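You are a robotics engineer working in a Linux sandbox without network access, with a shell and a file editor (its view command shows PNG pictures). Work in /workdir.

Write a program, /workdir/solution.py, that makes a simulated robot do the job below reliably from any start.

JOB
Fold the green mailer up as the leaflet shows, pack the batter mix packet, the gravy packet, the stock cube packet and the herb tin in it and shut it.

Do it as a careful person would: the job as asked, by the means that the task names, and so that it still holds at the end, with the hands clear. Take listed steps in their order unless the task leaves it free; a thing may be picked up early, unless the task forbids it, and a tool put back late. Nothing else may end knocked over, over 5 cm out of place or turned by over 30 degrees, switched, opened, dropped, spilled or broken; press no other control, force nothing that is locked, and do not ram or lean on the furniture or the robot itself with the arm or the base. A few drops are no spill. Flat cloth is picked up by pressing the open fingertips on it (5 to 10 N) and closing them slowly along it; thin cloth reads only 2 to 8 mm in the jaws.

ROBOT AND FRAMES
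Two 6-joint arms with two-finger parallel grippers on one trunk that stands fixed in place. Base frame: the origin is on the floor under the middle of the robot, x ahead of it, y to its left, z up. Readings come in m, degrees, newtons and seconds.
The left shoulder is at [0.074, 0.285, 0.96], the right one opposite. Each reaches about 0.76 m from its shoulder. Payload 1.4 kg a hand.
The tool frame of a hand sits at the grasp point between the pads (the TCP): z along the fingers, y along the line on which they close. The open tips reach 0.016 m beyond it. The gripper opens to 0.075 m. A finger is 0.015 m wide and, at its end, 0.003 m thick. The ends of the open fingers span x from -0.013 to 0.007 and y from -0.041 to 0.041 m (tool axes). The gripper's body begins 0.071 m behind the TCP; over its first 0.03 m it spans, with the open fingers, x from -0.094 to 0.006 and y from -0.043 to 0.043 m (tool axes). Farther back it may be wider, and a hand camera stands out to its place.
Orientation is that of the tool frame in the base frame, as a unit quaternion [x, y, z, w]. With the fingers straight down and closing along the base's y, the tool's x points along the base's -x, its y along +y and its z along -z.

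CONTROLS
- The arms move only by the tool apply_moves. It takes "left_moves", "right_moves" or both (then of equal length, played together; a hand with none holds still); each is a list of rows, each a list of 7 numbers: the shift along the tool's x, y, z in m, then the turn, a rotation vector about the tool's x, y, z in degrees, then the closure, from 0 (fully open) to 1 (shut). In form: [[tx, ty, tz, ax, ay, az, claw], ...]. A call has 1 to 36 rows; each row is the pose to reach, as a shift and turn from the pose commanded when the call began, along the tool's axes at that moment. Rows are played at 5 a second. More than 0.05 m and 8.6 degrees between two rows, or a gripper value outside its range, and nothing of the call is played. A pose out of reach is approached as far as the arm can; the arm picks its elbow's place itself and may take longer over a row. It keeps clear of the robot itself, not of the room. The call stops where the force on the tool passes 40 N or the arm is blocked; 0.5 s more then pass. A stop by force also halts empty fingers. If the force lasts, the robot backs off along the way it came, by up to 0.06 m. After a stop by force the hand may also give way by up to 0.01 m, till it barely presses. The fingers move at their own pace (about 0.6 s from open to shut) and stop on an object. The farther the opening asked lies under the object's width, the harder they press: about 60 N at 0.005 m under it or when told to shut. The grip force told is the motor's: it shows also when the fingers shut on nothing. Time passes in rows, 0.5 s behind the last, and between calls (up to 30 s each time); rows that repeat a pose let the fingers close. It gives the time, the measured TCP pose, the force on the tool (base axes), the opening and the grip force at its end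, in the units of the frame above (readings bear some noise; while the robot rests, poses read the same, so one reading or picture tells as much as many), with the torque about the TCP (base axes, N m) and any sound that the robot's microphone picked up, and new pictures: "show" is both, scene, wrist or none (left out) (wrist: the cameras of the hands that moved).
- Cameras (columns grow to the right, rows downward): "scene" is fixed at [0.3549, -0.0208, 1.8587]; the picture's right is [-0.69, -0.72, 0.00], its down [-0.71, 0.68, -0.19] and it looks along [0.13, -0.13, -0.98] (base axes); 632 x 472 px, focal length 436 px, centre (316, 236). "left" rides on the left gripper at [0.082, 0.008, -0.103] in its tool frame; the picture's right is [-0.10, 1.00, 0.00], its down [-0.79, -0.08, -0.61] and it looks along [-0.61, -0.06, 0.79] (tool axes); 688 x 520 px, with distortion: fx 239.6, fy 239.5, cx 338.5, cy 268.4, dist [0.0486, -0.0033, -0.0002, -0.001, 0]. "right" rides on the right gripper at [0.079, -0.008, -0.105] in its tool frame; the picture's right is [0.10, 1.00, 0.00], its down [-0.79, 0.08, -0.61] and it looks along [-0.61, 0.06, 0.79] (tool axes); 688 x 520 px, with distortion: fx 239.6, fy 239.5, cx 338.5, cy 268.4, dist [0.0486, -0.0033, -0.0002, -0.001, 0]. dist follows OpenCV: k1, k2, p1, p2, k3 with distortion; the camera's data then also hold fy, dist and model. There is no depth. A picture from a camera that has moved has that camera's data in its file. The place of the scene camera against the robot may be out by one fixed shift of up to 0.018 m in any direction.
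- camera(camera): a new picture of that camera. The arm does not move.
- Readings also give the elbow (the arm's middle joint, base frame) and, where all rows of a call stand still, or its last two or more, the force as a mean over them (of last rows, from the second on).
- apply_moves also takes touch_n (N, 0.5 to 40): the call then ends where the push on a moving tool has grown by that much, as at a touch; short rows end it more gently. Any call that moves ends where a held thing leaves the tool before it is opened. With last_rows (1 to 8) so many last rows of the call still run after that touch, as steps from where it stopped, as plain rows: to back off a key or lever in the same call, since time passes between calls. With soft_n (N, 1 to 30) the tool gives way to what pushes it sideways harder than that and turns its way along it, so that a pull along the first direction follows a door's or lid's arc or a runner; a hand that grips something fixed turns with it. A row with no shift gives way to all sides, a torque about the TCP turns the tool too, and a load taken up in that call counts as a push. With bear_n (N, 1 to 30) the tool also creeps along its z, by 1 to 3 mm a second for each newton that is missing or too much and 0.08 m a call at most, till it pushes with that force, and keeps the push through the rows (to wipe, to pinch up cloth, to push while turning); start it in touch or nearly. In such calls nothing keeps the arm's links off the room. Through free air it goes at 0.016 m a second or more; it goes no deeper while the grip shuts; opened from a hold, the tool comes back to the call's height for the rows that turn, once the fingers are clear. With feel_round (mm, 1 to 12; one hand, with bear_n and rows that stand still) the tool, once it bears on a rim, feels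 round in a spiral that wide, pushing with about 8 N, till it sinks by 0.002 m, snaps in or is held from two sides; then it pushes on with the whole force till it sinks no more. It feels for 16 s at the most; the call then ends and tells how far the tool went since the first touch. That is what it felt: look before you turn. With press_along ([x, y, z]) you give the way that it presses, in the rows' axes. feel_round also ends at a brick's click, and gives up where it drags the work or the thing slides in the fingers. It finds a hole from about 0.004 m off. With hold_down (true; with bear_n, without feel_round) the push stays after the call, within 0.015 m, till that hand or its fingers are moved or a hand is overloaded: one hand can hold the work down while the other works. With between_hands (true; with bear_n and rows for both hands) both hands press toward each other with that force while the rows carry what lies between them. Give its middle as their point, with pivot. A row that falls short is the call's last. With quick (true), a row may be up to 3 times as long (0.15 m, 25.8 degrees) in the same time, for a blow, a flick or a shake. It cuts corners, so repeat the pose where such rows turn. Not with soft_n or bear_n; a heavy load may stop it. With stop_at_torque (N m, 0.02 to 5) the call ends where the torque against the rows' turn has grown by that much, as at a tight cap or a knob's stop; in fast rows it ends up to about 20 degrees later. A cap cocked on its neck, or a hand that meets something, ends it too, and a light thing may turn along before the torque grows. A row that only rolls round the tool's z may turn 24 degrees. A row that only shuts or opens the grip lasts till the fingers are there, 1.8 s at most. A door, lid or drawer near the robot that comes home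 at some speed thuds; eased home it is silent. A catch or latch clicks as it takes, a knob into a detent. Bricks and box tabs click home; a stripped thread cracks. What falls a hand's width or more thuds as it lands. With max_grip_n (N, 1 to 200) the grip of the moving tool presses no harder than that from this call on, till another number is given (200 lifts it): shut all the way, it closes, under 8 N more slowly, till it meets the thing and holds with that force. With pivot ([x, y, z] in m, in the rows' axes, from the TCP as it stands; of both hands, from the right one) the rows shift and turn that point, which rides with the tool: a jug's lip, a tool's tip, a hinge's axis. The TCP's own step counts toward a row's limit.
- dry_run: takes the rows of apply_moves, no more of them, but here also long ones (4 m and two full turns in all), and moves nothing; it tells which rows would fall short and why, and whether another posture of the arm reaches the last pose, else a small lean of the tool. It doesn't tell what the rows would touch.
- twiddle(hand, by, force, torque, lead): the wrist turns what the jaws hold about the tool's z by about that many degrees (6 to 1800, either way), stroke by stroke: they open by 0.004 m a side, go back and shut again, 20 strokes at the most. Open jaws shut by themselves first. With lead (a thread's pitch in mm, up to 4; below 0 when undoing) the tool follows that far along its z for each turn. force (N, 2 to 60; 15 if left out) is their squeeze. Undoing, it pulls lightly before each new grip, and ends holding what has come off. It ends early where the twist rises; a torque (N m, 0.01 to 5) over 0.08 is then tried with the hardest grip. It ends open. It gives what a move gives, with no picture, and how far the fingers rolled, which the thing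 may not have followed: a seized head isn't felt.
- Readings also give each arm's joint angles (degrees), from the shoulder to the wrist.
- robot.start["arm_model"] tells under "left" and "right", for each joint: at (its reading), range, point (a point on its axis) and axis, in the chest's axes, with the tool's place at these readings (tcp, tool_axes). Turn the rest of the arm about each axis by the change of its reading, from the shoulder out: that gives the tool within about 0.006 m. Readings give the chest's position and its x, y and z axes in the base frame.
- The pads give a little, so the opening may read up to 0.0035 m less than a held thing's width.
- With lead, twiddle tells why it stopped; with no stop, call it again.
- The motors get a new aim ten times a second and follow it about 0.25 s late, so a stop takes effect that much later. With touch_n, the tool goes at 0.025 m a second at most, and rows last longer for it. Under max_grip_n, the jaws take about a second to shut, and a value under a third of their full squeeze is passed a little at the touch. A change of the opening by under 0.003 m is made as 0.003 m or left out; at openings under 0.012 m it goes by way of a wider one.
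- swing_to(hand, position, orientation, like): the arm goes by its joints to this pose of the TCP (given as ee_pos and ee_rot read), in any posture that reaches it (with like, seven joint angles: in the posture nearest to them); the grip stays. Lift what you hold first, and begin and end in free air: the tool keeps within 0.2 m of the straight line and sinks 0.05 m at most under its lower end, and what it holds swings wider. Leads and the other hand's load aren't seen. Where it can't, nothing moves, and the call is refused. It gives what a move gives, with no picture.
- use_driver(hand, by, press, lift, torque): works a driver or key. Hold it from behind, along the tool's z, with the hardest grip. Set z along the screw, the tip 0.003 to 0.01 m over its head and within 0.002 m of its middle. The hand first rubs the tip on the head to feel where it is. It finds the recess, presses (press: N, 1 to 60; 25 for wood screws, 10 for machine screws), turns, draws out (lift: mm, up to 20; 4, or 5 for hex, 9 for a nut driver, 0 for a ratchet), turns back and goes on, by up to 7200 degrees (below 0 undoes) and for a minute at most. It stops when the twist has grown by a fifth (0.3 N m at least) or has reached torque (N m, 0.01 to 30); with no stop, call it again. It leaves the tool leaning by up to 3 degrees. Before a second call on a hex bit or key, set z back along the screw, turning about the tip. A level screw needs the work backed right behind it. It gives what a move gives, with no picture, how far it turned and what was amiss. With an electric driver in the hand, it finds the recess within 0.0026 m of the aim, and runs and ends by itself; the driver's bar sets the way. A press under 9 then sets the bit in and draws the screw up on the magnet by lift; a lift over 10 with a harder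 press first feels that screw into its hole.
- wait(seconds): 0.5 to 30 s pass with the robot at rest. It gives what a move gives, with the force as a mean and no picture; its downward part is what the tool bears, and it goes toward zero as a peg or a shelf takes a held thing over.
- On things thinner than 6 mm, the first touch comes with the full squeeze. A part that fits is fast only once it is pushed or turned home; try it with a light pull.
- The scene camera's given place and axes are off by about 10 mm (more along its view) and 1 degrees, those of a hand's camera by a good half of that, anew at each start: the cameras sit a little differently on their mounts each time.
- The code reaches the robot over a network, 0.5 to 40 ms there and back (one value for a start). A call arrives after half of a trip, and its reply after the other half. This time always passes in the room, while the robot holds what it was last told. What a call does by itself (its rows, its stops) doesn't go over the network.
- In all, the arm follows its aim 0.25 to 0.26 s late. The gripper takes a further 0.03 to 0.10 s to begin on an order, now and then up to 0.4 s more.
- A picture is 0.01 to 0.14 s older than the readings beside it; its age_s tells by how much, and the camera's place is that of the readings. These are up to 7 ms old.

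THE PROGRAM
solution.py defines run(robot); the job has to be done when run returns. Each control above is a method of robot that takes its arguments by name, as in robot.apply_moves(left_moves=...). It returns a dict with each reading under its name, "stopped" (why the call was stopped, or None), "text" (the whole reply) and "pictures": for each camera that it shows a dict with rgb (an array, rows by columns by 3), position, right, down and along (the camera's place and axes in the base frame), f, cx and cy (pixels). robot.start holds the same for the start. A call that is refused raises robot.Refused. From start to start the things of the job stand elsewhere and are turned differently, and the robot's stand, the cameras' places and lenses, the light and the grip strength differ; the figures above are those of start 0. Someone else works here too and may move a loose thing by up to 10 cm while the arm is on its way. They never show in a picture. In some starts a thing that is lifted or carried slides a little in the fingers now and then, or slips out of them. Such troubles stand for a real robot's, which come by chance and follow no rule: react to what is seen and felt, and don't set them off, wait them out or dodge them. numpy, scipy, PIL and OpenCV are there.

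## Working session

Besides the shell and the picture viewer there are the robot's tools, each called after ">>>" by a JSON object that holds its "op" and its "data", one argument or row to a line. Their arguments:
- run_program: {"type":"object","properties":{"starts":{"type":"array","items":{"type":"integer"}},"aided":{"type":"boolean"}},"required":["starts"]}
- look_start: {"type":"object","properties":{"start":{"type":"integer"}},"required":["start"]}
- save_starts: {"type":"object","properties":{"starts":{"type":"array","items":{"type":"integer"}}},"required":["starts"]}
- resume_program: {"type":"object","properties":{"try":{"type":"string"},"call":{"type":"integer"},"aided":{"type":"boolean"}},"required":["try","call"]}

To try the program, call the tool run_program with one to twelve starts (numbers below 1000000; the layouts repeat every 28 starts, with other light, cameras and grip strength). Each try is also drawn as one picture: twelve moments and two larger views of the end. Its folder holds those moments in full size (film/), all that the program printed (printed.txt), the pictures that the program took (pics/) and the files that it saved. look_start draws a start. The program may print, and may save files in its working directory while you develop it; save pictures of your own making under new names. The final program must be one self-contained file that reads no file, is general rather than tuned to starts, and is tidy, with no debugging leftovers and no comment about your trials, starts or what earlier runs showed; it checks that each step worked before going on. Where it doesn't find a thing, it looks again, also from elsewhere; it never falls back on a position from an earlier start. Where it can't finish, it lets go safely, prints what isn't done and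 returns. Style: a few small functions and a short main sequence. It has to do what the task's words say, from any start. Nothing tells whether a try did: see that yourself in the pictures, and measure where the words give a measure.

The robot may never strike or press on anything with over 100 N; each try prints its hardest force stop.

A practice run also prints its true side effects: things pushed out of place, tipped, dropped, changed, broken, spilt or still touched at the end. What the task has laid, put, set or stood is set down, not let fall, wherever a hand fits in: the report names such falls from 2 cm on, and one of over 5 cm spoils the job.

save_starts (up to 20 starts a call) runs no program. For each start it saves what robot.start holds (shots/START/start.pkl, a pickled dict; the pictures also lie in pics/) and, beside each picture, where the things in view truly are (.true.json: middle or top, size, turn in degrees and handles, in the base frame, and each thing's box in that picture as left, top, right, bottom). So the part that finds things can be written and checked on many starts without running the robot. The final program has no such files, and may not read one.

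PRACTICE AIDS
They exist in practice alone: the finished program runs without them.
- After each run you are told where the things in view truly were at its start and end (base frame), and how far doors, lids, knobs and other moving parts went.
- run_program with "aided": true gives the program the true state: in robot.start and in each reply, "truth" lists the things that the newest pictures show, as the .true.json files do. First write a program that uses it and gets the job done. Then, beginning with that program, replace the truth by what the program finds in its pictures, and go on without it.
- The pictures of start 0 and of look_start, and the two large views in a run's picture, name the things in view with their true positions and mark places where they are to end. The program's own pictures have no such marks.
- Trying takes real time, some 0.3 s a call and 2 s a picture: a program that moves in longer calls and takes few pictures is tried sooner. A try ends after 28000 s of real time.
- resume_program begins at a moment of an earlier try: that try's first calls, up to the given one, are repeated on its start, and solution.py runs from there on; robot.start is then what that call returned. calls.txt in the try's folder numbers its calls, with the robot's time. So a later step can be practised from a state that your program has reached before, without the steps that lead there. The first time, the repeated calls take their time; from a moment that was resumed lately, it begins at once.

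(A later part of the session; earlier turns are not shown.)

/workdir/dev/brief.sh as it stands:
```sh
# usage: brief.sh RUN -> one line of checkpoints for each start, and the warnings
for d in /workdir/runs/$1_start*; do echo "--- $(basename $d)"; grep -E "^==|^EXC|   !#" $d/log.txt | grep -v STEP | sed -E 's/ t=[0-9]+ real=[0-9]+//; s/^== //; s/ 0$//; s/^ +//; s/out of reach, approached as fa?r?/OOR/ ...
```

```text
truly, parts that move: green mailer right front ear turns from 90 (shut) to 0 (open) degrees: -0 at the start, -52.8 to 154.8 on the way, 89.6 at the end; green mailer front wall turns from 90 (shut) to 0 (open) degrees: 0 at the start, 0 to 154.6 on the way, 89.2 at the end; green mailer right outer wall turns from 90 (shut) to 0 (open) degrees: 0 at the start, 0 to 90.4 on the way, 89.6 at the end; green mailer right wall top turns from 90 (shut) to 0 (open) degrees: 0 at the start, 0 to 98.6 on the way, 83 at the end; green mailer right inner wall turns from 90 (shut) to 0 (open) degrees: 0 at the start, 0 to 100.4 on the way, 96.3 at the end; green mailer left front ear turns from 90 (shut) to 0 (open) degrees: -0 at the start, -57 to 157.4 on the way, 89.6 at the end; green mailer right back ear turns from 90 (shut) to 0 (open) degrees: 0 at the start, -54.8 to 149.8 on the way, 90 at the end; green mailer left outer wall turns from 90 (shut) to 0 (open) degrees: 0 at the start, 0 to 90.4 on the way, 89.6 at the end
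== #835 END t=1095 real=2141

start 61: the program ran to its end; ended at 806 s after 592 calls; force stops 0; side effects: none; picture: runs/127_start61/film.png
truly, at the start (base frame, m): green mailer middle [0.449, 0.132, 0.741], turned -125.0 degrees; batter mix packet middle [0.492, -0.162, 0.755], turned -18.0 degrees; green mailer inside top [0.453, 0.13, 0.743], turned -125.0 degrees; gravy packet middle [0.465, -0.231, 0.754], turned -23.0 degrees; stock cube packet middle [0.438, -0.3, 0.753], turned -19.0 degrees; herb tin middle [0.412, -0.369, 0.754], turned -24.0 degrees; green mailer right front ear middle [0.292, 0.077, 0.741], turned to -0.0 degrees (shut 90.0, open 0.0); green mailer right wall top middle [0.349, -0.014, 0.741], turned to 0.0 degrees (shut 90.0, open 0.0); green mailer right outer wall middle [0.369, 0.016, 0.741], turned to 0.0 degrees (shut 90.0, open 0.0); green mailer right inner wall middle [0.329, -0.043, 0.741], turned to 0.0 degrees (shut 90.0, open 0.0); green mailer front wall middle [0.368, 0.188, 0.741], turned to 0.0 degrees (shut 90.0, open 0.0); green mailer right back ear middle [0.453, -0.034, 0.741], turned to 0.0 degrees (shut 90.0, open 0.0); green mailer back wall middle [0.531, 0.076, 0.741], turned to -0.0 degrees (shut 90.0, open 0.0); green mailer left front ear middle [0.445, 0.299, 0.741], turned to -0.0 degrees (shut 90.0, open 0.0); green mailer right lid wing middle [0.543, -0.08, 0.741], turned to 0.0 degrees (shut 90.0, open 0.0); green mailer left outer wall middle [0.529, 0.248, 0.741], turned to 0.0 degrees (shut 90.0, open 0.0)
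truly, at the end (base frame, m): green mailer middle [0.393, 0.054, 0.741], turned -89.0 degrees; batter mix packet middle [0.492, -0.162, 0.755], turned -18.0 degrees; green mailer inside top [0.397, 0.054, 0.743], turned -89.0 degrees; gravy packet middle [0.465, -0.231, 0.754], turned -23.0 degrees; green mailer left lid wing middle [0.462, 0.177, 0.873], turned to -3.5 degrees (shut 90.0, open 0.0); green mailer left wall top middle [0.392, 0.16, 0.807], turned to 80.6 degrees (shut 90.0, open 0.0); green mailer right lid wing middle [0.463, -0.066, 0.873], turned to 0.6 degrees (shut 90.0, open 0.0); green mailer right wall top middle [0.395, -0.051, 0.807], turned to 81.6 degrees (shut 90.0, open 0.0); green mailer left outer wall middle [0.392, 0.163, 0.774], turned to 89.6 degrees (shut 90.0, open 0.0); green mailer left inner wall middle [0.392, 0.156, 0.776], turned to 98.7 degrees (shut 90.0, open 0.0); green mailer left front ear middle [0.355, 0.159, 0.773], turned to 89.6 degrees (shut 90.0, open 0.0); green mailer right outer wall middle [0.395, -0.054, 0.774], turned to 89.6 degrees (shut 90.0, open 0.0); green mailer right inner wall middle [0.395, -0.047, 0.775], turned to 97.7 degrees (shut 90.0, open 0.0); green mailer right back ear middle [0.431, -0.05, 0.773], turned to 89.6 degrees (shut 90.0, open 0.0); green mailer tuck flap middle [0.464, 0.055, 0.965], turned to -0.5 degrees (shut 90.0, open 0.0); green mailer lid middle [0.462, 0.055, 0.871], turned to -0.9 degrees (shut 90.0, open 0.0)
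truly, parts that move: green mailer right front ear turns from 90 (shut) to 0 (open) degrees: -0 at the start, -56.9 to 157.5 on the way, 89.6 at the end; green mailer right wall top turns from 90 (shut) to 0 (open) degrees: 0 at the start, 0 to 98.5 on the way, 81.6 at the end; green mailer right outer wall turns from 90 (shut) to 0 (open) degrees: 0 at the start, 0 to 90.4 on the way, 89.6 at the end; green mailer right inner wall turns from 90 (shut) to 0 (open) degrees: 0 at the start, 0 to 102.2 on the way, 97.7 at the end; green mailer front wall turns from 90 (shut) to 0 (open) degrees: 0 at the start, -0.1 to 155.5 on the way, 90 at the end; green mailer right back ear turns from 90 (shut) to 0 (open) degrees: 0 at the start, -47.9 to 158.3 on the way, 89.6 at the end; green mailer back wall turns from 90 (shut) to 0 (open) degrees: -0 at the start, -0.1 to 153.9 on the way, 89.5 at the end; green mailer left front ear turns from 90 (shut) to 0 (open) degrees: -0 at the start, -59.8 to 157.5 on the way, 89.6 at the end
Stopped in pack_item: the gravy packet isn't where it was seen
Stopped in pack_item: the gravy packet isn't where it was seen
Stopped in pack_item: the gravy packet isn't where it was seen
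Stopped in pack_item: the gravy packet isn't where it was seen
Stopped in pack_item: the gravy packet isn't where it was seen
EXC Unfinished("pack item didn't work") [('run', 1988), ('pack', 1843)]

start 62: the program ran to its end; ended at 1185 s after 896 calls; force stops 0; side effects: none; picture: runs/127_start62/film.png
truly, at the start (base frame, m): green mailer middle [0.395, 0.168, 0.741], turned -118.0 degrees; batter mix packet middle [0.295, -0.181, 0.755], turned 42.0 degrees; green mailer inside top [0.399, 0.167, 0.743], turned -118.0 degrees; gravy packet middle [0.341, -0.239, 0.754], turned 37.0 degrees; stock cube packet middle [0.388, -0.296, 0.753], turned 41.0 degrees; herb tin middle [0.434, -0.354, 0.754], turned 36.0 degrees; green mailer right wall top middle [0.313, 0.012, 0.741], turned to 0.0 degrees (shut 90.0, open 0.0); green mailer right outer wall middle [0.329, 0.044, 0.741], turned to 0.0 degrees (shut 90.0, open 0.0); green mailer right front ear middle [0.246, 0.095, 0.741], turned to -0.0 degrees (shut 90.0, open 0.0); green mailer right inner wall middle [0.296, -0.019, 0.741], turned to 0.0 degrees (shut 90.0, open 0.0); green mailer right back ear middle [0.419, 0.003, 0.741], turned to 0.0 degrees (shut 90.0, open 0.0); green mailer front wall middle [0.308, 0.214, 0.741], turned to 0.0 degrees (shut 90.0, open 0.0); small steel tray middle [0.363, -0.265, 0.746], turned 39.0 degrees; green mailer back wall middle [0.483, 0.122, 0.741], turned to -0.0 degrees (shut 90.0, open 0.0); green mailer right lid wing middle [0.513, -0.031, 0.741], turned to 0.0 degrees (shut 90.0, open 0.0); green mailer lid middle [0.569, 0.077, 0.741], turned to 0.0 degrees (shut 90.0, open 0.0)
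truly, at the end (base frame, m): green mailer left wall top middle [0.409, 0.288, 0.807], turned to 81.5 degrees (shut 90.0, open 0.0); green mailer left outer wall middle [0.409, 0.291, 0.774], turned to 89.6 degrees (shut 90.0, open 0.0); green mailer left lid wing middle [0.409, 0.279, 0.78], turned to 89.9 degrees (shut 90.0, open 0.0); green mailer left inner wall middle [0.409, 0.284, 0.775], turned to 97.8 degrees (shut 90.0, open 0.0); green mailer right wall top middle [0.406, 0.077, 0.807], turned to 81.9 degrees (shut 90.0, open 0.0); green mailer right outer wall middle [0.406, 0.074, 0.774], turned to 89.6 degrees (shut 90.0, open 0.0); green mailer right inner wall middle [0.406, 0.081, 0.775], turned to 97.4 degrees (shut 90.0, open 0.0); green mailer right lid wing middle [0.405, 0.086, 0.78], turned to 90.2 degrees (shut 90.0, open 0.0); green mailer lid middle [0.408, 0.182, 0.804], turned to 90.8 degrees (shut 90.0, open 0.0); green mailer front wall middle [0.34, 0.183, 0.774], turned to 89.2 degrees (shut 90.0, open 0.0); green mailer tuck flap middle [0.343, 0.183, 0.773], turned to 88.8 degrees (shut 90.0, open 0.0); green mailer back wall middle [0.473, 0.181, 0.774], turned to 91.2 degrees (shut 90.0, open 0.0); small steel tray middle [0.363, -0.265, 0.746], turned 39.0 degrees
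truly, parts that move: green mailer right wall top turns from 90 (shut) to 0 (open) degrees: 0 at the start, 0 to 98.6 on the way, 81.9 at the end; green mailer right outer wall turns from 90 (shut) to 0 (open) degrees: 0 at the start, 0 to 90.4 on the way, 89.6 at the end; green mailer right front ear turns from 90 (shut) to 0 (open) degrees: -0 at the start, -39.2 to 160.2 on the way, 89.6 at the end; green mailer right inner wall turns from 90 (shut) to 0 (open) degrees: 0 at the start, 0 to 110.8 on the way, 97.4 at the end; green mailer right back ear turns from 90 (shut) to 0 (open) degrees: 0 at the start, -35.7 to 153 on the way, 89.9 at the end; green mailer front wall turns from 90 (shut) to 0 (open) degrees: 0 at the start, 0 to 149.9 on the way, 89.2 at the end; green mailer back wall turns from 90 (shut) to 0 (open) degrees: -0 at the start, -0 to 150.4 on the way, 91.2 at the end; green mailer right lid wing turns from 90 (shut) to 0 (open) degrees: 0 at the start, 0 to 156.7 on the way, 90.2 at the end
Stopped in pack_item: the gravy packet didn't get to its place
== #896 END t=1185 real=2353

start 64: the program ran to its end; ended at 1115 s after 836 calls; force stops 0; side effects: none; picture: runs/127_start64/film.png
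truly, at the start (base frame, m): green mailer middle [0.302, 0.13, 0.741], turned -79.0 degrees; batter mix packet middle [0.465, -0.249, 0.755], turned 54.0 degrees; green mailer inside top [0.306, 0.131, 0.743], turned -79.0 degrees; gravy packet middle [0.522, -0.295, 0.754], turned 49.0 degrees; stock cube packet middle [0.58, -0.342, 0.753], turned 53.0 degrees; herb tin middle [0.637, -0.388, 0.754], turned 48.0 degrees; green mailer right front ear middle [0.233, -0.021, 0.741], turned to -0.0 degrees (shut 90.0, open 0.0); green mailer right outer wall middle [0.33, -0.008, 0.741], turned to 0.0 degrees (shut 90.0, open 0.0); green mailer right wall top middle [0.337, -0.043, 0.741], turned to 0.0 degrees (shut 90.0, open 0.0); green mailer right inner wall middle [0.343, -0.078, 0.741], turned to 0.0 degrees (shut 90.0, open 0.0); green mailer front wall middle [0.205, 0.111, 0.741], turned to 0.0 degrees (shut 90.0, open 0.0); green mailer right back ear middle [0.424, 0.017, 0.741], turned to 0.0 degrees (shut 90.0, open 0.0); green mailer back wall middle [0.4, 0.15, 0.741], turned to -0.0 degrees (shut 90.0, open 0.0); green mailer left front ear middle [0.18, 0.244, 0.741], turned to -0.0 degrees (shut 90.0, open 0.0); green mailer right lid wing middle [0.52, 0.05, 0.741], turned to 0.0 degrees (shut 90.0, open 0.0); green mailer left outer wall middle [0.275, 0.269, 0.741], turned to 0.0 degrees (shut 90.0, open 0.0)
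truly, at the end (base frame, m): green mailer left wall top middle [0.38, 0.29, 0.807], turned to 83.0 degrees (shut 90.0, open 0.0); green mailer left outer wall middle [0.38, 0.293, 0.774], turned to 89.6 degrees (shut 90.0, open 0.0); green mailer left lid wing middle [0.38, 0.28, 0.78], turned to 93.1 degrees (shut 90.0, open 0.0); green mailer left inner wall middle [0.38, 0.286, 0.775], turned to 96.3 degrees (shut 90.0, open 0.0); green mailer right wall top middle [0.384, 0.079, 0.807], turned to 81.3 degrees (shut 90.0, open 0.0); green mailer right outer wall middle [0.384, 0.076, 0.774], turned to 89.6 degrees (shut 90.0, open 0.0); green mailer right inner wall middle [0.384, 0.083, 0.776], turned to 98.0 degrees (shut 90.0, open 0.0); green mailer right lid wing middle [0.383, 0.088, 0.78], turned to 92.1 degrees (shut 90.0, open 0.0); green mailer lid middle [0.382, 0.185, 0.804], turned to 90.8 degrees (shut 90.0, open 0.0); green mailer tuck flap middle [0.318, 0.184, 0.773], turned to 88.8 degrees (shut 90.0, open 0.0); green mailer front wall middle [0.315, 0.183, 0.774], turned to 89.2 degrees (shut 90.0, open 0.0); green mailer back wall middle [0.448, 0.186, 0.774], turned to 91.2 degrees (shut 90.0, open 0.0); small steel tray middle [0.549, -0.316, 0.746], turned 51.0 degrees
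truly, parts that move: green mailer right front ear turns from 90 (shut) to 0 (open) degrees: -0 at the start, -52.4 to 159.8 on the way, 89.6 at the end; green mailer right outer wall turns from 90 (shut) to 0 (open) degrees: 0 at the start, 0 to 90.4 on the way, 89.6 at the end; green mailer right wall top turns from 90 (shut) to 0 (open) degrees: 0 at the start, -0.7 to 97.1 on the way, 81.3 at the end; green mailer right inner wall turns from 90 (shut) to 0 (open) degrees: 0 at the start, -0.5 to 100.8 on the way, 98 at the end; green mailer front wall turns from 90 (shut) to 0 (open) degrees: 0 at the start, 0 to 153.3 on the way, 89.2 at the end; green mailer right back ear turns from 90 (shut) to 0 (open) degrees: 0 at the start, -38.1 to 154.1 on the way, 90 at the end; green mailer back wall turns from 90 (shut) to 0 (open) degrees: -0 at the start, -0.1 to 151.1 on the way, 91.2 at the end; green mailer left front ear turns from 90 (shut) to 0 (open) degrees: -0 at the start, -52.4 to 154.9 on the way, 89.6 at the end
== #836 END t=1115 real=2227

start 67: the program ran to its end; ended at 1152 s after 867 calls; force stops 0; side effects: none; picture: runs/127_start67/film.png
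truly, at the start (base frame, m): green mailer middle [0.302, 0.125, 0.741], turned -92.0 degrees; batter mix packet middle [0.468, -0.428, 0.755], turned -157.0 degrees; green mailer inside top [0.306, 0.125, 0.743], turned -92.0 degrees; gravy packet middle [0.443, -0.359, 0.754], turned -162.0 degrees; stock cube packet middle [0.418, -0.289, 0.753], turned -158.0 degrees; herb tin middle [0.393, -0.219, 0.754], turned -163.0 degrees; green mailer right outer wall middle [0.297, -0.016, 0.741], turned to 0.0 degrees (shut 90.0, open 0.0); green mailer right wall top middle [0.296, -0.052, 0.741], turned to 0.0 degrees (shut 90.0, open 0.0); green mailer right front ear middle [0.2, -0.007, 0.741], turned to -0.0 degrees (shut 90.0, open 0.0); green mailer right inner wall middle [0.295, -0.087, 0.741], turned to 0.0 degrees (shut 90.0, open 0.0); green mailer right back ear middle [0.395, -0.013, 0.741], turned to 0.0 degrees (shut 90.0, open 0.0); green mailer front wall middle [0.203, 0.128, 0.741], turned to 0.0 degrees (shut 90.0, open 0.0); green mailer back wall middle [0.401, 0.122, 0.741], turned to -0.0 degrees (shut 90.0, open 0.0); green mailer right lid wing middle [0.496, -0.003, 0.741], turned to 0.0 degrees (shut 90.0, open 0.0); pot stand frame middle [0.455, -0.715, 0.749], turned -90.0 degrees; green mailer lid middle [0.498, 0.119, 0.741], turned to 0.0 degrees (shut 90.0, open 0.0)
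truly, at the end (base frame, m): green mailer left wall top middle [0.401, 0.291, 0.807], turned to 80.8 degrees (shut 90.0, open 0.0); green mailer left outer wall middle [0.4, 0.294, 0.774], turned to 89.6 degrees (shut 90.0, open 0.0); green mailer left lid wing middle [0.401, 0.28, 0.78], turned to 94.8 degrees (shut 90.0, open 0.0); green mailer left inner wall middle [0.401, 0.287, 0.776], turned to 98.5 degrees (shut 90.0, open 0.0); green mailer right wall top middle [0.407, 0.08, 0.807], turned to 81.7 degrees (shut 90.0, open 0.0); green mailer right outer wall middle [0.407, 0.077, 0.774], turned to 89.6 degrees (shut 90.0, open 0.0); green mailer right inner wall middle [0.407, 0.084, 0.775], turned to 97.6 degrees (shut 90.0, open 0.0); green mailer right lid wing middle [0.406, 0.088, 0.78], turned to 89.9 degrees (shut 90.0, open 0.0); green mailer lid middle [0.404, 0.186, 0.804], turned to 90.8 degrees (shut 90.0, open 0.0); green mailer tuck flap middle [0.34, 0.184, 0.773], turned to 88.8 degrees (shut 90.0, open 0.0); green mailer front wall middle [0.337, 0.184, 0.774], turned to 89.2 degrees (shut 90.0, open 0.0); green mailer back wall middle [0.469, 0.187, 0.774], turned to 91.2 degrees (shut 90.0, open 0.0); small steel tray middle [0.431, -0.326, 0.746], turned -160.0 degrees
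truly, parts that move: green mailer right outer wall turns from 90 (shut) to 0 (open) degrees: 0 at the start, 0 to 90.4 on the way, 89.6 at the end; green mailer right wall top turns from 90 (shut) to 0 (open) degrees: 0 at the start, -0.9 to 97.9 on the way, 81.7 at the end; green mailer right front ear turns from 90 (shut) to 0 (open) degrees: -0 at the start, -56.8 to 156.4 on the way, 89.6 at the end; green mailer right inner wall turns from 90 (shut) to 0 (open) degrees: 0 at the start, -0.7 to 101.1 on the way, 97.6 at the end; green mailer right back ear turns from 90 (shut) to 0 (open) degrees: 0 at the start, -43.2 to 156.7 on the way, 89.6 at the end; green mailer front wall turns from 90 (shut) to 0 (open) degrees: 0 at the start, 0 to 155.3 on the way, 89.2 at the end; green mailer back wall turns from 90 (shut) to 0 (open) degrees: -0 at the start, -0.1 to 152.5 on the way, 91.2 at the end; green mailer right lid wing turns from 90 (shut) to 0 (open) degrees: 0 at the start, 0 to 155.7 on the way, 89.9 at the end
== #867 END t=1151 real=2221

start 69: the program ran to its end; ended at 1246 s after 935 calls; force stops 0; side effects: none; picture: runs/127_start69/film.png
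truly, at the start (base frame, m): green mailer middle [0.454, 0.107, 0.741], turned -37.0 degrees; batter mix packet middle [0.509, -0.339, 0.755], turned 94.0 degrees; green mailer inside top [0.457, 0.11, 0.743], turned -37.0 degrees; gravy packet middle [0.583, -0.337, 0.754], turned 89.0 degrees; stock cube packet middle [0.657, -0.336, 0.753], turned 93.0 degrees; herb tin middle [0.731, -0.334, 0.754], turned 88.0 degrees; green mailer left front ear middle [0.288, 0.111, 0.741], turned to -0.0 degrees (shut 90.0, open 0.0); green mailer front wall middle [0.394, 0.029, 0.741], turned to 0.0 degrees (shut 90.0, open 0.0); green mailer left outer wall middle [0.342, 0.193, 0.741], turned to 0.0 degrees (shut 90.0, open 0.0); green mailer left wall top middle [0.314, 0.215, 0.741], turned to 0.0 degrees (shut 90.0, open 0.0); green mailer left inner wall middle [0.286, 0.236, 0.741], turned to 0.0 degrees (shut 90.0, open 0.0); green mailer right front ear middle [0.502, -0.052, 0.741], turned to -0.0 degrees (shut 90.0, open 0.0); green mailer left back ear middle [0.407, 0.267, 0.741], turned to 0.0 degrees (shut 90.0, open 0.0); green mailer back wall middle [0.515, 0.186, 0.741], turned to -0.0 degrees (shut 90.0, open 0.0); green mailer right outer wall middle [0.566, 0.022, 0.741], turned to 0.0 degrees (shut 90.0, open 0.0); green mailer right wall top middle [0.595, 0.0, 0.741], turned to 0.0 degrees (shut 90.0, open 0.0)
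truly, at the end (base frame, m): green mailer middle [0.385, 0.173, 0.741], turned -95.0 degrees; batter mix packet middle [0.369, 0.203, 0.754], turned -96.0 degrees; green mailer inside top [0.389, 0.172, 0.743], turned -95.0 degrees; gravy packet middle [0.412, 0.125, 0.753], turned -97.0 degrees; stock cube packet middle [0.427, 0.216, 0.752], turned -92.0 degrees; herb tin middle [0.357, 0.128, 0.753], turned 84.0 degrees; green mailer left lid wing middle [0.438, 0.29, 0.869], turned to -3.5 degrees (shut 90.0, open 0.0); green mailer right lid wing middle [0.411, 0.049, 0.867], turned to 11.2 degrees (shut 90.0, open 0.0); green mailer left wall top middle [0.394, 0.278, 0.807], turned to 82.2 degrees (shut 90.0, open 0.0); green mailer right wall top middle [0.375, 0.068, 0.806], turned to 91.6 degrees (shut 90.0, open 0.0); green mailer left outer wall middle [0.394, 0.281, 0.774], turned to 89.6 degrees (shut 90.0, open 0.0); green mailer left inner wall middle [0.394, 0.274, 0.775], turned to 97.1 degrees (shut 90.0, open 0.0); green mailer left front ear middle [0.357, 0.281, 0.773], turned to 89.6 degrees (shut 90.0, open 0.0); green mailer right outer wall middle [0.375, 0.065, 0.774], turned to 89.6 degrees (shut 90.0, open 0.0); green mailer right inner wall middle [0.376, 0.072, 0.774], turned to 87.8 degrees (shut 90.0, open 0.0); green mailer right back ear middle [0.411, 0.065, 0.772], turned to 89.6 degrees (shut 90.0, open 0.0)
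truly, parts that move: green mailer left front ear turns from 90 (shut) to 0 (open) degrees: -0 at the start, -60.9 to 163.4 on the way, 89.6 at the end; green mailer front wall turns from 90 (shut) to 0 (open) degrees: 0 at the start, 0 to 155.8 on the way, 89.2 at the end; green mailer left outer wall turns from 90 (shut) to 0 (open) degrees: 0 at the start, 0 to 90.4 on the way, 89.6 at the end; green mailer left wall top turns from 90 (shut) to 0 (open) degrees: 0 at the start, 0 to 99.3 on the way, 82.2 at the end; green mailer left inner wall turns from 90 (shut) to 0 (open) degrees: 0 at the start, 0 to 100.9 on the way, 97.1 at the end; green mailer right front ear turns from 90 (shut) to 0 (open) degrees: -0 at the start, -57 to 156.6 on the way, 89.6 at the end; green mailer left back ear turns from 90 (shut) to 0 (open) degrees: 0 at the start, -51.4 to 157.7 on the way, 89.6 at the end; green mailer back wall turns from 90 (shut) to 0 (open) degrees: -0 at the start, -0.1 to 154.9 on the way, 90.8 at the end
== #935 fold_flaps right 3 t=1246 real=2396

start 70: the program ran to its end; ended at 1295 s after 958 calls; force stops 0; side effects: none; picture: runs/127_start70/film.png
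truly, at the start (base frame, m): green mailer middle [0.293, 0.234, 0.741], turned -116.0 degrees; batter mix packet middle [0.46, -0.14, 0.755], turned 11.0 degrees; green mailer inside top [0.297, 0.232, 0.743], turned -116.0 degrees; gravy packet middle [0.471, -0.213, 0.754], turned 6.0 degrees; stock cube packet middle [0.481, -0.287, 0.753], turned 10.0 degrees; herb tin middle [0.491, -0.36, 0.754], turned 5.0 degrees; green mailer right outer wall middle [0.232, 0.107, 0.741], turned to 0.0 degrees (shut 90.0, open 0.0); green mailer right wall top middle [0.216, 0.075, 0.741], turned to 0.0 degrees (shut 90.0, open 0.0); green mailer right back ear middle [0.322, 0.07, 0.741], turned to 0.0 degrees (shut 90.0, open 0.0); green mailer right inner wall middle [0.201, 0.043, 0.741], turned to 0.0 degrees (shut 90.0, open 0.0); green mailer right front ear middle [0.147, 0.156, 0.741], turned to -0.0 degrees (shut 90.0, open 0.0); small steel tray middle [0.475, -0.247, 0.746], turned 8.0 degrees; green mailer back wall middle [0.383, 0.191, 0.741], turned to -0.0 degrees (shut 90.0, open 0.0); green mailer right lid wing middle [0.418, 0.039, 0.741], turned to 0.0 degrees (shut 90.0, open 0.0); green mailer front wall middle [0.205, 0.277, 0.741], turned to 0.0 degrees (shut 90.0, open 0.0); green mailer lid middle [0.47, 0.148, 0.741], turned to 0.0 degrees (shut 90.0, open 0.0)
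truly, at the end (base frame, m): green mailer left wall top middle [0.413, 0.281, 0.807], turned to 81.5 degrees (shut 90.0, open 0.0); green mailer left outer wall middle [0.413, 0.284, 0.774], turned to 89.6 degrees (shut 90.0, open 0.0); green mailer left lid wing middle [0.412, 0.273, 0.78], turned to 89.1 degrees (shut 90.0, open 0.0); green mailer left inner wall middle [0.413, 0.277, 0.775], turned to 97.8 degrees (shut 90.0, open 0.0); green mailer right wall top middle [0.406, 0.071, 0.806], turned to 90.9 degrees (shut 90.0, open 0.0); green mailer right outer wall middle [0.406, 0.067, 0.774], turned to 89.6 degrees (shut 90.0, open 0.0); green mailer right inner wall middle [0.406, 0.075, 0.774], turned to 88.4 degrees (shut 90.0, open 0.0); green mailer right lid wing middle [0.406, 0.079, 0.78], turned to 91.0 degrees (shut 90.0, open 0.0); green mailer lid middle [0.41, 0.176, 0.804], turned to 90.8 degrees (shut 90.0, open 0.0); green mailer tuck flap middle [0.345, 0.178, 0.773], turned to 88.8 degrees (shut 90.0, open 0.0); green mailer front wall middle [0.342, 0.178, 0.774], turned to 89.2 degrees (shut 90.0, open 0.0); green mailer back wall middle [0.475, 0.174, 0.774], turned to 91.2 degrees (shut 90.0, open 0.0); small steel tray middle [0.476, -0.248, 0.746], turned 8.0 degrees; leaflet middle [0.782, 0.252, 0.873], turned -77.0 degrees
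truly, parts that move: green mailer right outer wall turns from 90 (shut) to 0 (open) degrees: 0 at the start, 0 to 90.4 on the way, 89.6 at the end; green mailer right wall top turns from 90 (shut) to 0 (open) degrees: 0 at the start, 0 to 98.5 on the way, 90.9 at the end; green mailer right back ear turns from 90 (shut) to 0 (open) degrees: 0 at the start, -41.5 to 158.5 on the way, 90 at the end; green mailer right inner wall turns from 90 (shut) to 0 (open) degrees: 0 at the start, 0 to 104.3 on the way, 88.4 at the end; green mailer right front ear turns from 90 (shut) to 0 (open) degrees: -0 at the start, -51.5 to 157 on the way, 89.6 at the end; green mailer back wall turns from 90 (shut) to 0 (open) degrees: -0 at the start, -0 to 152.1 on the way, 91.2 at the end; green mailer right lid wing turns from 90 (shut) to 0 (open) degrees: 0 at the start, 0 to 158 on the way, 91 at the end; green mailer front wall turns from 90 (shut) to 0 (open) degrees: 0 at the start, 0 to 153.1 on the way, 89.2 at the end
== #958 END t=1294 real=2485

start 71: the program ran to its end; ended at 583 s after 413 calls; force stops 0; side effects: kit box front is still touched; picture: runs/127_start71/film.png
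truly, at the start (base frame, m): green mailer middle [0.352, 0.235, 0.741], turned -93.0 degrees; batter mix packet middle [0.256, -0.169, 0.755], turned 54.0 degrees; green mailer inside top [0.356, 0.235, 0.743], turned -93.0 degrees; gravy packet middle [0.313, -0.216, 0.754], turned 49.0 degrees; stock cube packet middle [0.37, -0.263, 0.753], turned 53.0 degrees; herb tin middle [0.428, -0.31, 0.754], turned 48.0 degrees; small steel tray middle [0.339, -0.238, 0.746], turned 51.0 degrees; green mailer right front ear middle [0.248, 0.105, 0.741], turned to -0.0 degrees (shut 90.0, open 0.0); green mailer right wall top middle [0.343, 0.059, 0.741], turned to 0.0 degrees (shut 90.0, open 0.0); green mailer right outer wall middle [0.345, 0.094, 0.741], turned to 0.0 degrees (shut 90.0, open 0.0); green mailer right inner wall middle [0.341, 0.023, 0.741], turned to 0.0 degrees (shut 90.0, open 0.0); green mailer front wall middle [0.253, 0.24, 0.741], turned to 0.0 degrees (shut 90.0, open 0.0); green mailer right back ear middle [0.443, 0.096, 0.741], turned to 0.0 degrees (shut 90.0, open 0.0); green mailer back wall middle [0.451, 0.23, 0.741], turned to -0.0 degrees (shut 90.0, open 0.0); green mailer right lid wing middle [0.543, 0.104, 0.741], turned to 0.0 degrees (shut 90.0, open 0.0); green mailer left front ear middle [0.261, 0.375, 0.741], turned to -0.0 degrees (shut 90.0, open 0.0)
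truly, at the end (base frame, m): green mailer middle [0.385, 0.188, 0.742], turned -87.0 degrees; batter mix packet middle [0.256, -0.169, 0.755], turned 54.0 degrees; green mailer inside top [0.389, 0.188, 0.743], turned -87.0 degrees; gravy packet middle [0.313, -0.216, 0.754], turned 49.0 degrees; stock cube packet middle [0.37, -0.263, 0.753], turned 53.0 degrees; herb tin middle [0.428, -0.31, 0.754], turned 48.0 degrees; green mailer front wall middle [0.318, 0.185, 0.774], turned to 89.4 degrees (shut 90.0, open 0.0); green mailer left front ear middle [0.343, 0.291, 0.773], turned to 91.0 degrees (shut 90.0, open 0.0); green mailer left back ear middle [0.417, 0.295, 0.773], turned to 90.6 degrees (shut 90.0, open 0.0); green mailer left outer wall middle [0.377, 0.329, 0.742], turned to 0.4 degrees (shut 90.0, open 0.0); green mailer back wall middle [0.452, 0.192, 0.774], turned to 88.6 degrees (shut 90.0, open 0.0); green mailer left wall top middle [0.376, 0.365, 0.742], turned to 0.0 degrees (shut 90.0, open 0.0); green mailer right lid wing middle [0.461, 0.071, 0.873], turned to 0.7 degrees (shut 90.0, open 0.0); green mailer right wall top middle [0.39, 0.083, 0.808], turned to 69.6 degrees (shut 90.0, open 0.0); green mailer left lid wing middle [0.44, 0.311, 0.873], turned to 22.4 degrees (shut 90.0, open 0.0); green mailer right front ear middle [0.354, 0.081, 0.773], turned to 89.6 degrees (shut 90.0, open 0.0)
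truly, parts that move: green mailer right front ear turns from 90 (shut) to 0 (open) degrees: -0 at the start, -51.2 to 156.8 on the way, 89.6 at the end; green mailer right wall top turns from 90 (shut) to 0 (open) degrees: 0 at the start, 0 to 98.3 on the way, 69.6 at the end; green mailer right outer wall turns from 90 (shut) to 0 (open) degrees: 0 at the start, 0 to 90.4 on the way, 89.8 at the end; green mailer right inner wall turns from 90 (shut) to 0 (open) degrees: 0 at the start, 0 to 111.2 on the way, 108.6 at the end; green mailer front wall turns from 90 (shut) to 0 (open) degrees: 0 at the start, 0 to 153.1 on the way, 89.4 at the end; green mailer right back ear turns from 90 (shut) to 0 (open) degrees: 0 at the start, -49 to 154.6 on the way, 89.6 at the end; green mailer back wall turns from 90 (shut) to 0 (open) degrees: -0 at the start, -0 to 154.3 on the way, 88.6 at the end; green mailer right lid wing turns from 90 (shut) to 0 (open) degrees: 0 at the start, 0 to 0.7 on the way, 0.7 at the end
== #413 fold_side right 2 t=583 real=1088

start 75: the program ran to its end; ended at 1209 s after 882 calls; force stops 0; side effects: none; picture: runs/127_start75/film.png
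truly, at the start (base frame, m): green mailer middle [0.291, 0.134, 0.741], turned -63.0 degrees; batter mix packet middle [0.263, -0.238, 0.755], turned 90.0 degrees; green mailer inside top [0.295, 0.136, 0.743], turned -63.0 degrees; gravy packet middle [0.337, -0.242, 0.754], turned 85.0 degrees; stock cube packet middle [0.411, -0.245, 0.753], turned 89.0 degrees; herb tin middle [0.485, -0.249, 0.754], turned 84.0 degrees; small steel tray middle [0.371, -0.243, 0.746], turned 87.0 degrees; green mailer right outer wall middle [0.355, 0.008, 0.741], turned to 0.0 degrees (shut 90.0, open 0.0); green mailer right wall top middle [0.371, -0.024, 0.741], turned to 0.0 degrees (shut 90.0, open 0.0); green mailer right front ear middle [0.265, -0.031, 0.741], turned to -0.0 degrees (shut 90.0, open 0.0); green mailer right back ear middle [0.439, 0.058, 0.741], turned to 0.0 degrees (shut 90.0, open 0.0); green mailer front wall middle [0.203, 0.089, 0.741], turned to 0.0 degrees (shut 90.0, open 0.0); green mailer back wall middle [0.379, 0.179, 0.741], turned to -0.0 degrees (shut 90.0, open 0.0); green mailer right inner wall middle [0.388, -0.055, 0.741], turned to 0.0 degrees (shut 90.0, open 0.0); green mailer right lid wing middle [0.523, 0.116, 0.741], turned to 0.0 degrees (shut 90.0, open 0.0); green mailer lid middle [0.466, 0.223, 0.741], turned to 0.0 degrees (shut 90.0, open 0.0)
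truly, at the end (base frame, m): green mailer middle [0.399, 0.195, 0.741], turned -88.0 degrees; green mailer left wall top middle [0.396, 0.3, 0.807], turned to 82.1 degrees (shut 90.0, open 0.0); green mailer left outer wall middle [0.396, 0.303, 0.774], turned to 89.6 degrees (shut 90.0, open 0.0); green mailer left lid wing middle [0.396, 0.292, 0.78], turned to 89.8 degrees (shut 90.0, open 0.0); green mailer left inner wall middle [0.396, 0.296, 0.775], turned to 97.2 degrees (shut 90.0, open 0.0); green mailer right wall top middle [0.402, 0.09, 0.807], turned to 81.5 degrees (shut 90.0, open 0.0); green mailer right outer wall middle [0.402, 0.086, 0.774], turned to 89.6 degrees (shut 90.0, open 0.0); green mailer right inner wall middle [0.402, 0.093, 0.775], turned to 97.8 degrees (shut 90.0, open 0.0); green mailer right lid wing middle [0.402, 0.099, 0.78], turned to 93.4 degrees (shut 90.0, open 0.0); green mailer lid middle [0.4, 0.195, 0.804], turned to 90.8 degrees (shut 90.0, open 0.0); green mailer tuck flap middle [0.335, 0.193, 0.773], turned to 88.8 degrees (shut 90.0, open 0.0); green mailer front wall middle [0.332, 0.193, 0.774], turned to 89.2 degrees (shut 90.0, open 0.0); green mailer back wall middle [0.465, 0.197, 0.774], turned to 91.2 degrees (shut 90.0, open 0.0); small steel tray middle [0.371, -0.243, 0.746], turned 87.0 degrees; leaflet middle [0.802, 0.28, 0.873], turned -82.0 degrees
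truly, parts that move: green mailer right outer wall turns from 90 (shut) to 0 (open) degrees: 0 at the start, 0 to 90.4 on the way, 89.6 at the end; green mailer right wall top turns from 90 (shut) to 0 (open) degrees: 0 at the start, 0 to 97.8 on the way, 81.5 at the end; green mailer right front ear turns from 90 (shut) to 0 (open) degrees: -0 at the start, -58 to 154.8 on the way, 89.6 at the end; green mailer right back ear turns from 90 (shut) to 0 (open) degrees: 0 at the start, -61.4 to 147.7 on the way, 89.7 at the end; green mailer front wall turns from 90 (shut) to 0 (open) degrees: 0 at the start, 0 to 156 on the way, 89.2 at the end; green mailer back wall turns from 90 (shut) to 0 (open) degrees: -0 at the start, -0 to 157.7 on the way, 91.2 at the end; green mailer right inner wall turns from 90 (shut) to 0 (open) degrees: 0 at the start, 0 to 100.4 on the way, 97.8 at the end; green mailer right lid wing turns from 90 (shut) to 0 (open) degrees: 0 at the start, 0 to 161.9 on the way, 93.4 at the end
Stopped in pack_item: the herb tin isn't where it was seen
Stopped in pack_item: the herb tin isn't where it was seen
== #882 END t=1208 real=2306

start 77: the program ran to its end; ended at 8 s after 5 calls; force stops 0; side effects: none; picture: runs/127_start77/film.png
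truly, at the start (base frame, m): green mailer middle [0.414, 0.092, 0.741], turned -101.0 degrees; batter mix packet middle [0.533, -0.244, 0.755], turned -33.0 degrees; green mailer inside top [0.418, 0.091, 0.743], turned -101.0 degrees; gravy packet middle [0.489, -0.304, 0.754], turned -38.0 degrees; stock cube packet middle [0.445, -0.363, 0.753], turned -34.0 degrees; herb tin middle [0.401, -0.423, 0.754], turned -39.0 degrees; green mailer right front ear middle [0.291, -0.021, 0.741], turned to -0.0 degrees (shut 90.0, open 0.0); green mailer front wall middle [0.317, 0.112, 0.741], turned to 0.0 degrees (shut 90.0, open 0.0); green mailer right outer wall middle [0.386, -0.046, 0.741], turned to 0.0 degrees (shut 90.0, open 0.0); green mailer right wall top middle [0.378, -0.081, 0.741], turned to 0.0 degrees (shut 90.0, open 0.0); green mailer right inner wall middle [0.371, -0.116, 0.741], turned to 0.0 degrees (shut 90.0, open 0.0); small steel tray middle [0.469, -0.331, 0.746], turned -36.0 degrees; green mailer right back ear middle [0.483, -0.06, 0.741], turned to 0.0 degrees (shut 90.0, open 0.0); green mailer back wall middle [0.511, 0.072, 0.741], turned to -0.0 degrees (shut 90.0, open 0.0); green mailer left front ear middle [0.345, 0.243, 0.741], turned to -0.0 degrees (shut 90.0, open 0.0); green mailer left outer wall middle [0.442, 0.23, 0.741], turned to 0.0 degrees (shut 90.0, open 0.0)
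truly, at the end (base frame, m): green mailer middle [0.414, 0.092, 0.741], turned -101.0 degrees; batter mix packet middle [0.533, -0.244, 0.755], turned -33.0 degrees; green mailer inside top [0.418, 0.091, 0.743], turned -101.0 degrees; gravy packet middle [0.489, -0.304, 0.754], turned -38.0 degrees; stock cube packet middle [0.445, -0.363, 0.753], turned -34.0 degrees; herb tin middle [0.401, -0.423, 0.754], turned -39.0 degrees; green mailer right wall top middle [0.378, -0.081, 0.741], turned to 0.0 degrees (shut 90.0, open 0.0); green mailer right inner wall middle [0.371, -0.116, 0.741], turned to 0.0 degrees (shut 90.0, open 0.0); green mailer right outer wall middle [0.386, -0.046, 0.741], turned to 0.0 degrees (shut 90.0, open 0.0); green mailer right front ear middle [0.291, -0.021, 0.741], turned to -0.0 degrees (shut 90.0, open 0.0); green mailer right back ear middle [0.483, -0.06, 0.741], turned to 0.0 degrees (shut 90.0, open 0.0); green mailer left front ear middle [0.345, 0.243, 0.741], turned to -0.0 degrees (shut 90.0, open 0.0); green mailer left inner wall middle [0.456, 0.3, 0.741], turned to 0.0 degrees (shut 90.0, open 0.0); green mailer left wall top middle [0.449, 0.265, 0.741], turned to 0.0 degrees (shut 90.0, open 0.0); green mailer left outer wall middle [0.442, 0.23, 0.741], turned to 0.0 degrees (shut 90.0, open 0.0); green mailer front wall middle [0.317, 0.112, 0.741], turned to 0.0 degrees (shut 90.0, open 0.0)
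truly, parts that move: green mailer right front ear turns from 90 (shut) to 0 (open) degrees: -0 at the start, -0 to -0 on the way, -0 at the end; green mailer front wall turns from 90 (shut) to 0 (open) degrees: 0 at the start, 0 to 0 on the way, 0 at the end; green mailer right outer wall turns from 90 (shut) to 0 (open) degrees: 0 at the start, 0 to 0 on the way, 0 at the end; green mailer right wall top turns from 90 (shut) to 0 (open) degrees: 0 at the start, 0 to 0 on the way, 0 at the end; green mailer right inner wall turns from 90 (shut) to 0 (open) degrees: 0 at the start, 0 to 0 on the way, 0 at the end; green mailer right back ear turns from 90 (shut) to 0 (open) degrees: 0 at the start, 0 to 0 on the way, 0 at the end; green mailer back wall turns from 90 (shut) to 0 (open) degrees: -0 at the start, -0 to -0 on the way, -0 at the end; green mailer left front ear turns from 90 (shut) to 0 (open) degrees: -0 at the start, -0 to -0 on the way, -0 at the end
EXC Stopped("the pictures don't show the mailer as expected") [('run', 1988), ('survey', 1030), ('look', 898)]
```

```bash
cd /workdir; bash dev/brief.sh 127 44 | sed -E 's/#[0-9]+ (raise_front|lift_front_edge|lift_lid|pinch_up_wing|raise_back|carry_mailer|crease_side [LR]|flatten_wing L|crease_tuck|slide_blank)\|//g'; cat runs/127_start77/log.txt
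```

```text
--- 127_start56
#213 fold_flaps R|#263 fold_flaps L|#312 fold_side R|#339 set_back R|!#375 heard click, click|#393 fold_side L|!#455 heard click, click|#484 pack_item gravy|#552 pack_item stock|#590 pack_item batte|#631 pack_item herb |#701 fold_flaps R|#732 fold_flaps L|#764 swing_lid_shut|!#820 stopped stopped in row 8 (left hand): |#835 END|
--- 127_start61
#218 fold_flaps R|#268 fold_flaps L|#315 fold_side R|#342 set_back R|!#381 heard click, click|#397 fold_side L|!#462 heard click, click|#488 pack_item gravy|#525 pack_item gravy 1|#540 pack_item gravy 2|#558 pack_item gravy 3|#576 pack_item gravy 4|EXC Unfinished("pack item didn't work") [('r|
--- 127_start62
#39 slide_blank 1|#235 fold_flaps R|#279 fold_flaps L|#327 fold_side R|#354 set_back R|!#395 heard click, click|#413 fold_side L|!#480 heard click, click|#514 pack_item gravy|!#560 stopped stopped in row 5 (right hand):|#569 pack_item gravy 1|#608 pack_item stock|#648 pack_item batte|#690 pack_item herb |#764 fold_flaps R|#796 fold_flaps L|#828 swing_lid_shut|#896 END|
--- 127_start64
#215 fold_flaps R|#259 fold_flaps L|#307 fold_side R|#334 set_back R|!#369 heard click, click|#387 fold_side L|!#448 heard click, click|#481 pack_item gravy|#553 pack_item stock|#593 pack_item batte|#633 pack_item herb |#706 fold_flaps R|#737 fold_flaps L|#768 swing_lid_shut|#836 END|
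--- 127_start66
#210 fold_flaps R|#260 fold_flaps L|#310 fold_side R|#310 fold_flaps R|#366 crease_side R 1|#387 crease_side R 2|#387 fold_flaps R|#447 set_back R|#489 fold_side R 1|#507 fold_side R 2|
--- 127_start67
#40 slide_blank 1|#236 fold_flaps R|#286 fold_flaps L|#333 fold_side R|#360 set_back R|!#399 heard click, click|#415 fold_side L|!#480 heard click, click|#509 pack_item gravy|#581 pack_item stock|#621 pack_item batte|#662 pack_item herb |#733 fold_flaps R|#765 fold_flaps L|#796 swing_lid_shut|!#853 stopped stopped in row 5 (left hand): |#867 END|
--- 127_start68
#57 pinch_up_wing 1|#232 fold_flaps R|#277 fold_flaps L|#325 fold_side R|#352 set_back R|!#389 heard click, click|#407 fold_side L|!#468 heard click, click|#494 pack_item gravy|#513 pack_item gravy 1|#532 pack_item gravy 2|#621 pack_item stock|#720 pack_item stock 1|#758 pack_item batte|#823 pack_item herb |!#857 the R forearm leant on something, up |!#858 the R forearm leant on something, up |!#859 the R forearm leant on something, up |!#860 the R forearm leant on something, up |!#861 stopped stopped in row 2 (right hand):|!#861 the R forearm leant on something, up |!#862 the R forearm leant on something, up |!#863 the R forearm leant on something, up |#870 pack_item herb  1|#1015 fold_flaps R|#1047 fold_flaps L|#1078 swing_lid_shut|!#1135 stopped stopped in row 14 (left hand)|#1149 END|
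--- 127_start69
#46 slide_blank 1|#67 slide_blank 2|#87 slide_blank 3|#303 fold_flaps R|#359 fold_flaps L|#413 fold_side R|#440 set_back R|!#476 heard click, click|#494 fold_side L|!#555 heard click, click|#583 pack_item gravy|#651 pack_item stock|#709 pack_item batte|#750 pack_item herb |#843 fold_flaps R|#874 fold_flaps R 1|#904 fold_flaps R 2|#935 fold_flaps R 3|
--- 127_start70
#57 pinch_up_wing 1|#253 fold_flaps R|#303 fold_flaps L|#351 fold_side R|#378 set_back R|!#418 heard click, click|#432 fold_side L|!#497 heard click, click|#522 pack_item gravy|#549 carry_mailer 1|#611 pack_item stock|#650 pack_item batte|#719 pack_item herb |#824 fold_flaps R|#856 fold_flaps L|#887 swing_lid_shut|!#943 stopped stopped in row 8 (left hand): |#958 END|
--- 127_start71
#52 pinch_up_wing 1|#227 fold_flaps R|#277 fold_flaps L|#325 fold_side R|#352 set_back R|#400 fold_side R 1|#413 fold_side R 2|
--- 127_start75
!#114 GAP 6|!#142 GAP 3|#217 fold_flaps R|#267 fold_flaps L|!#289 GAP 8|!#290 GAP|!#291 GAP|!#292 GAP|!#310 GAP 1|!#311 GAP -1|!#312 GAP -1|!#313 GAP -1|#323 fold_side R|#350 set_back R|!#383 GAP 6|!#385 heard click, click|#403 fold_side L|!#464 heard click, click|#495 pack_item gravy|#562 pack_item stock|#602 pack_item batte|#643 pack_item herb |#658 pack_item herb  1|#673 pack_item herb  2|#746 fold_flaps R|#777 fold_flaps L|#811 swing_lid_shut|!#867 stopped stopped in row 8 (left hand): |#882 END|
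--- 127_start77
EXC Stopped("the pictures don't show the mai|
#5 LOOK slr 0.21 0.19 at(543 95 -229) err(129 3 -128)
EXC Stopped("the pictures don't show the mailer as expected") [('run', 1988), ('survey', 1030), ('look', 898)]
```

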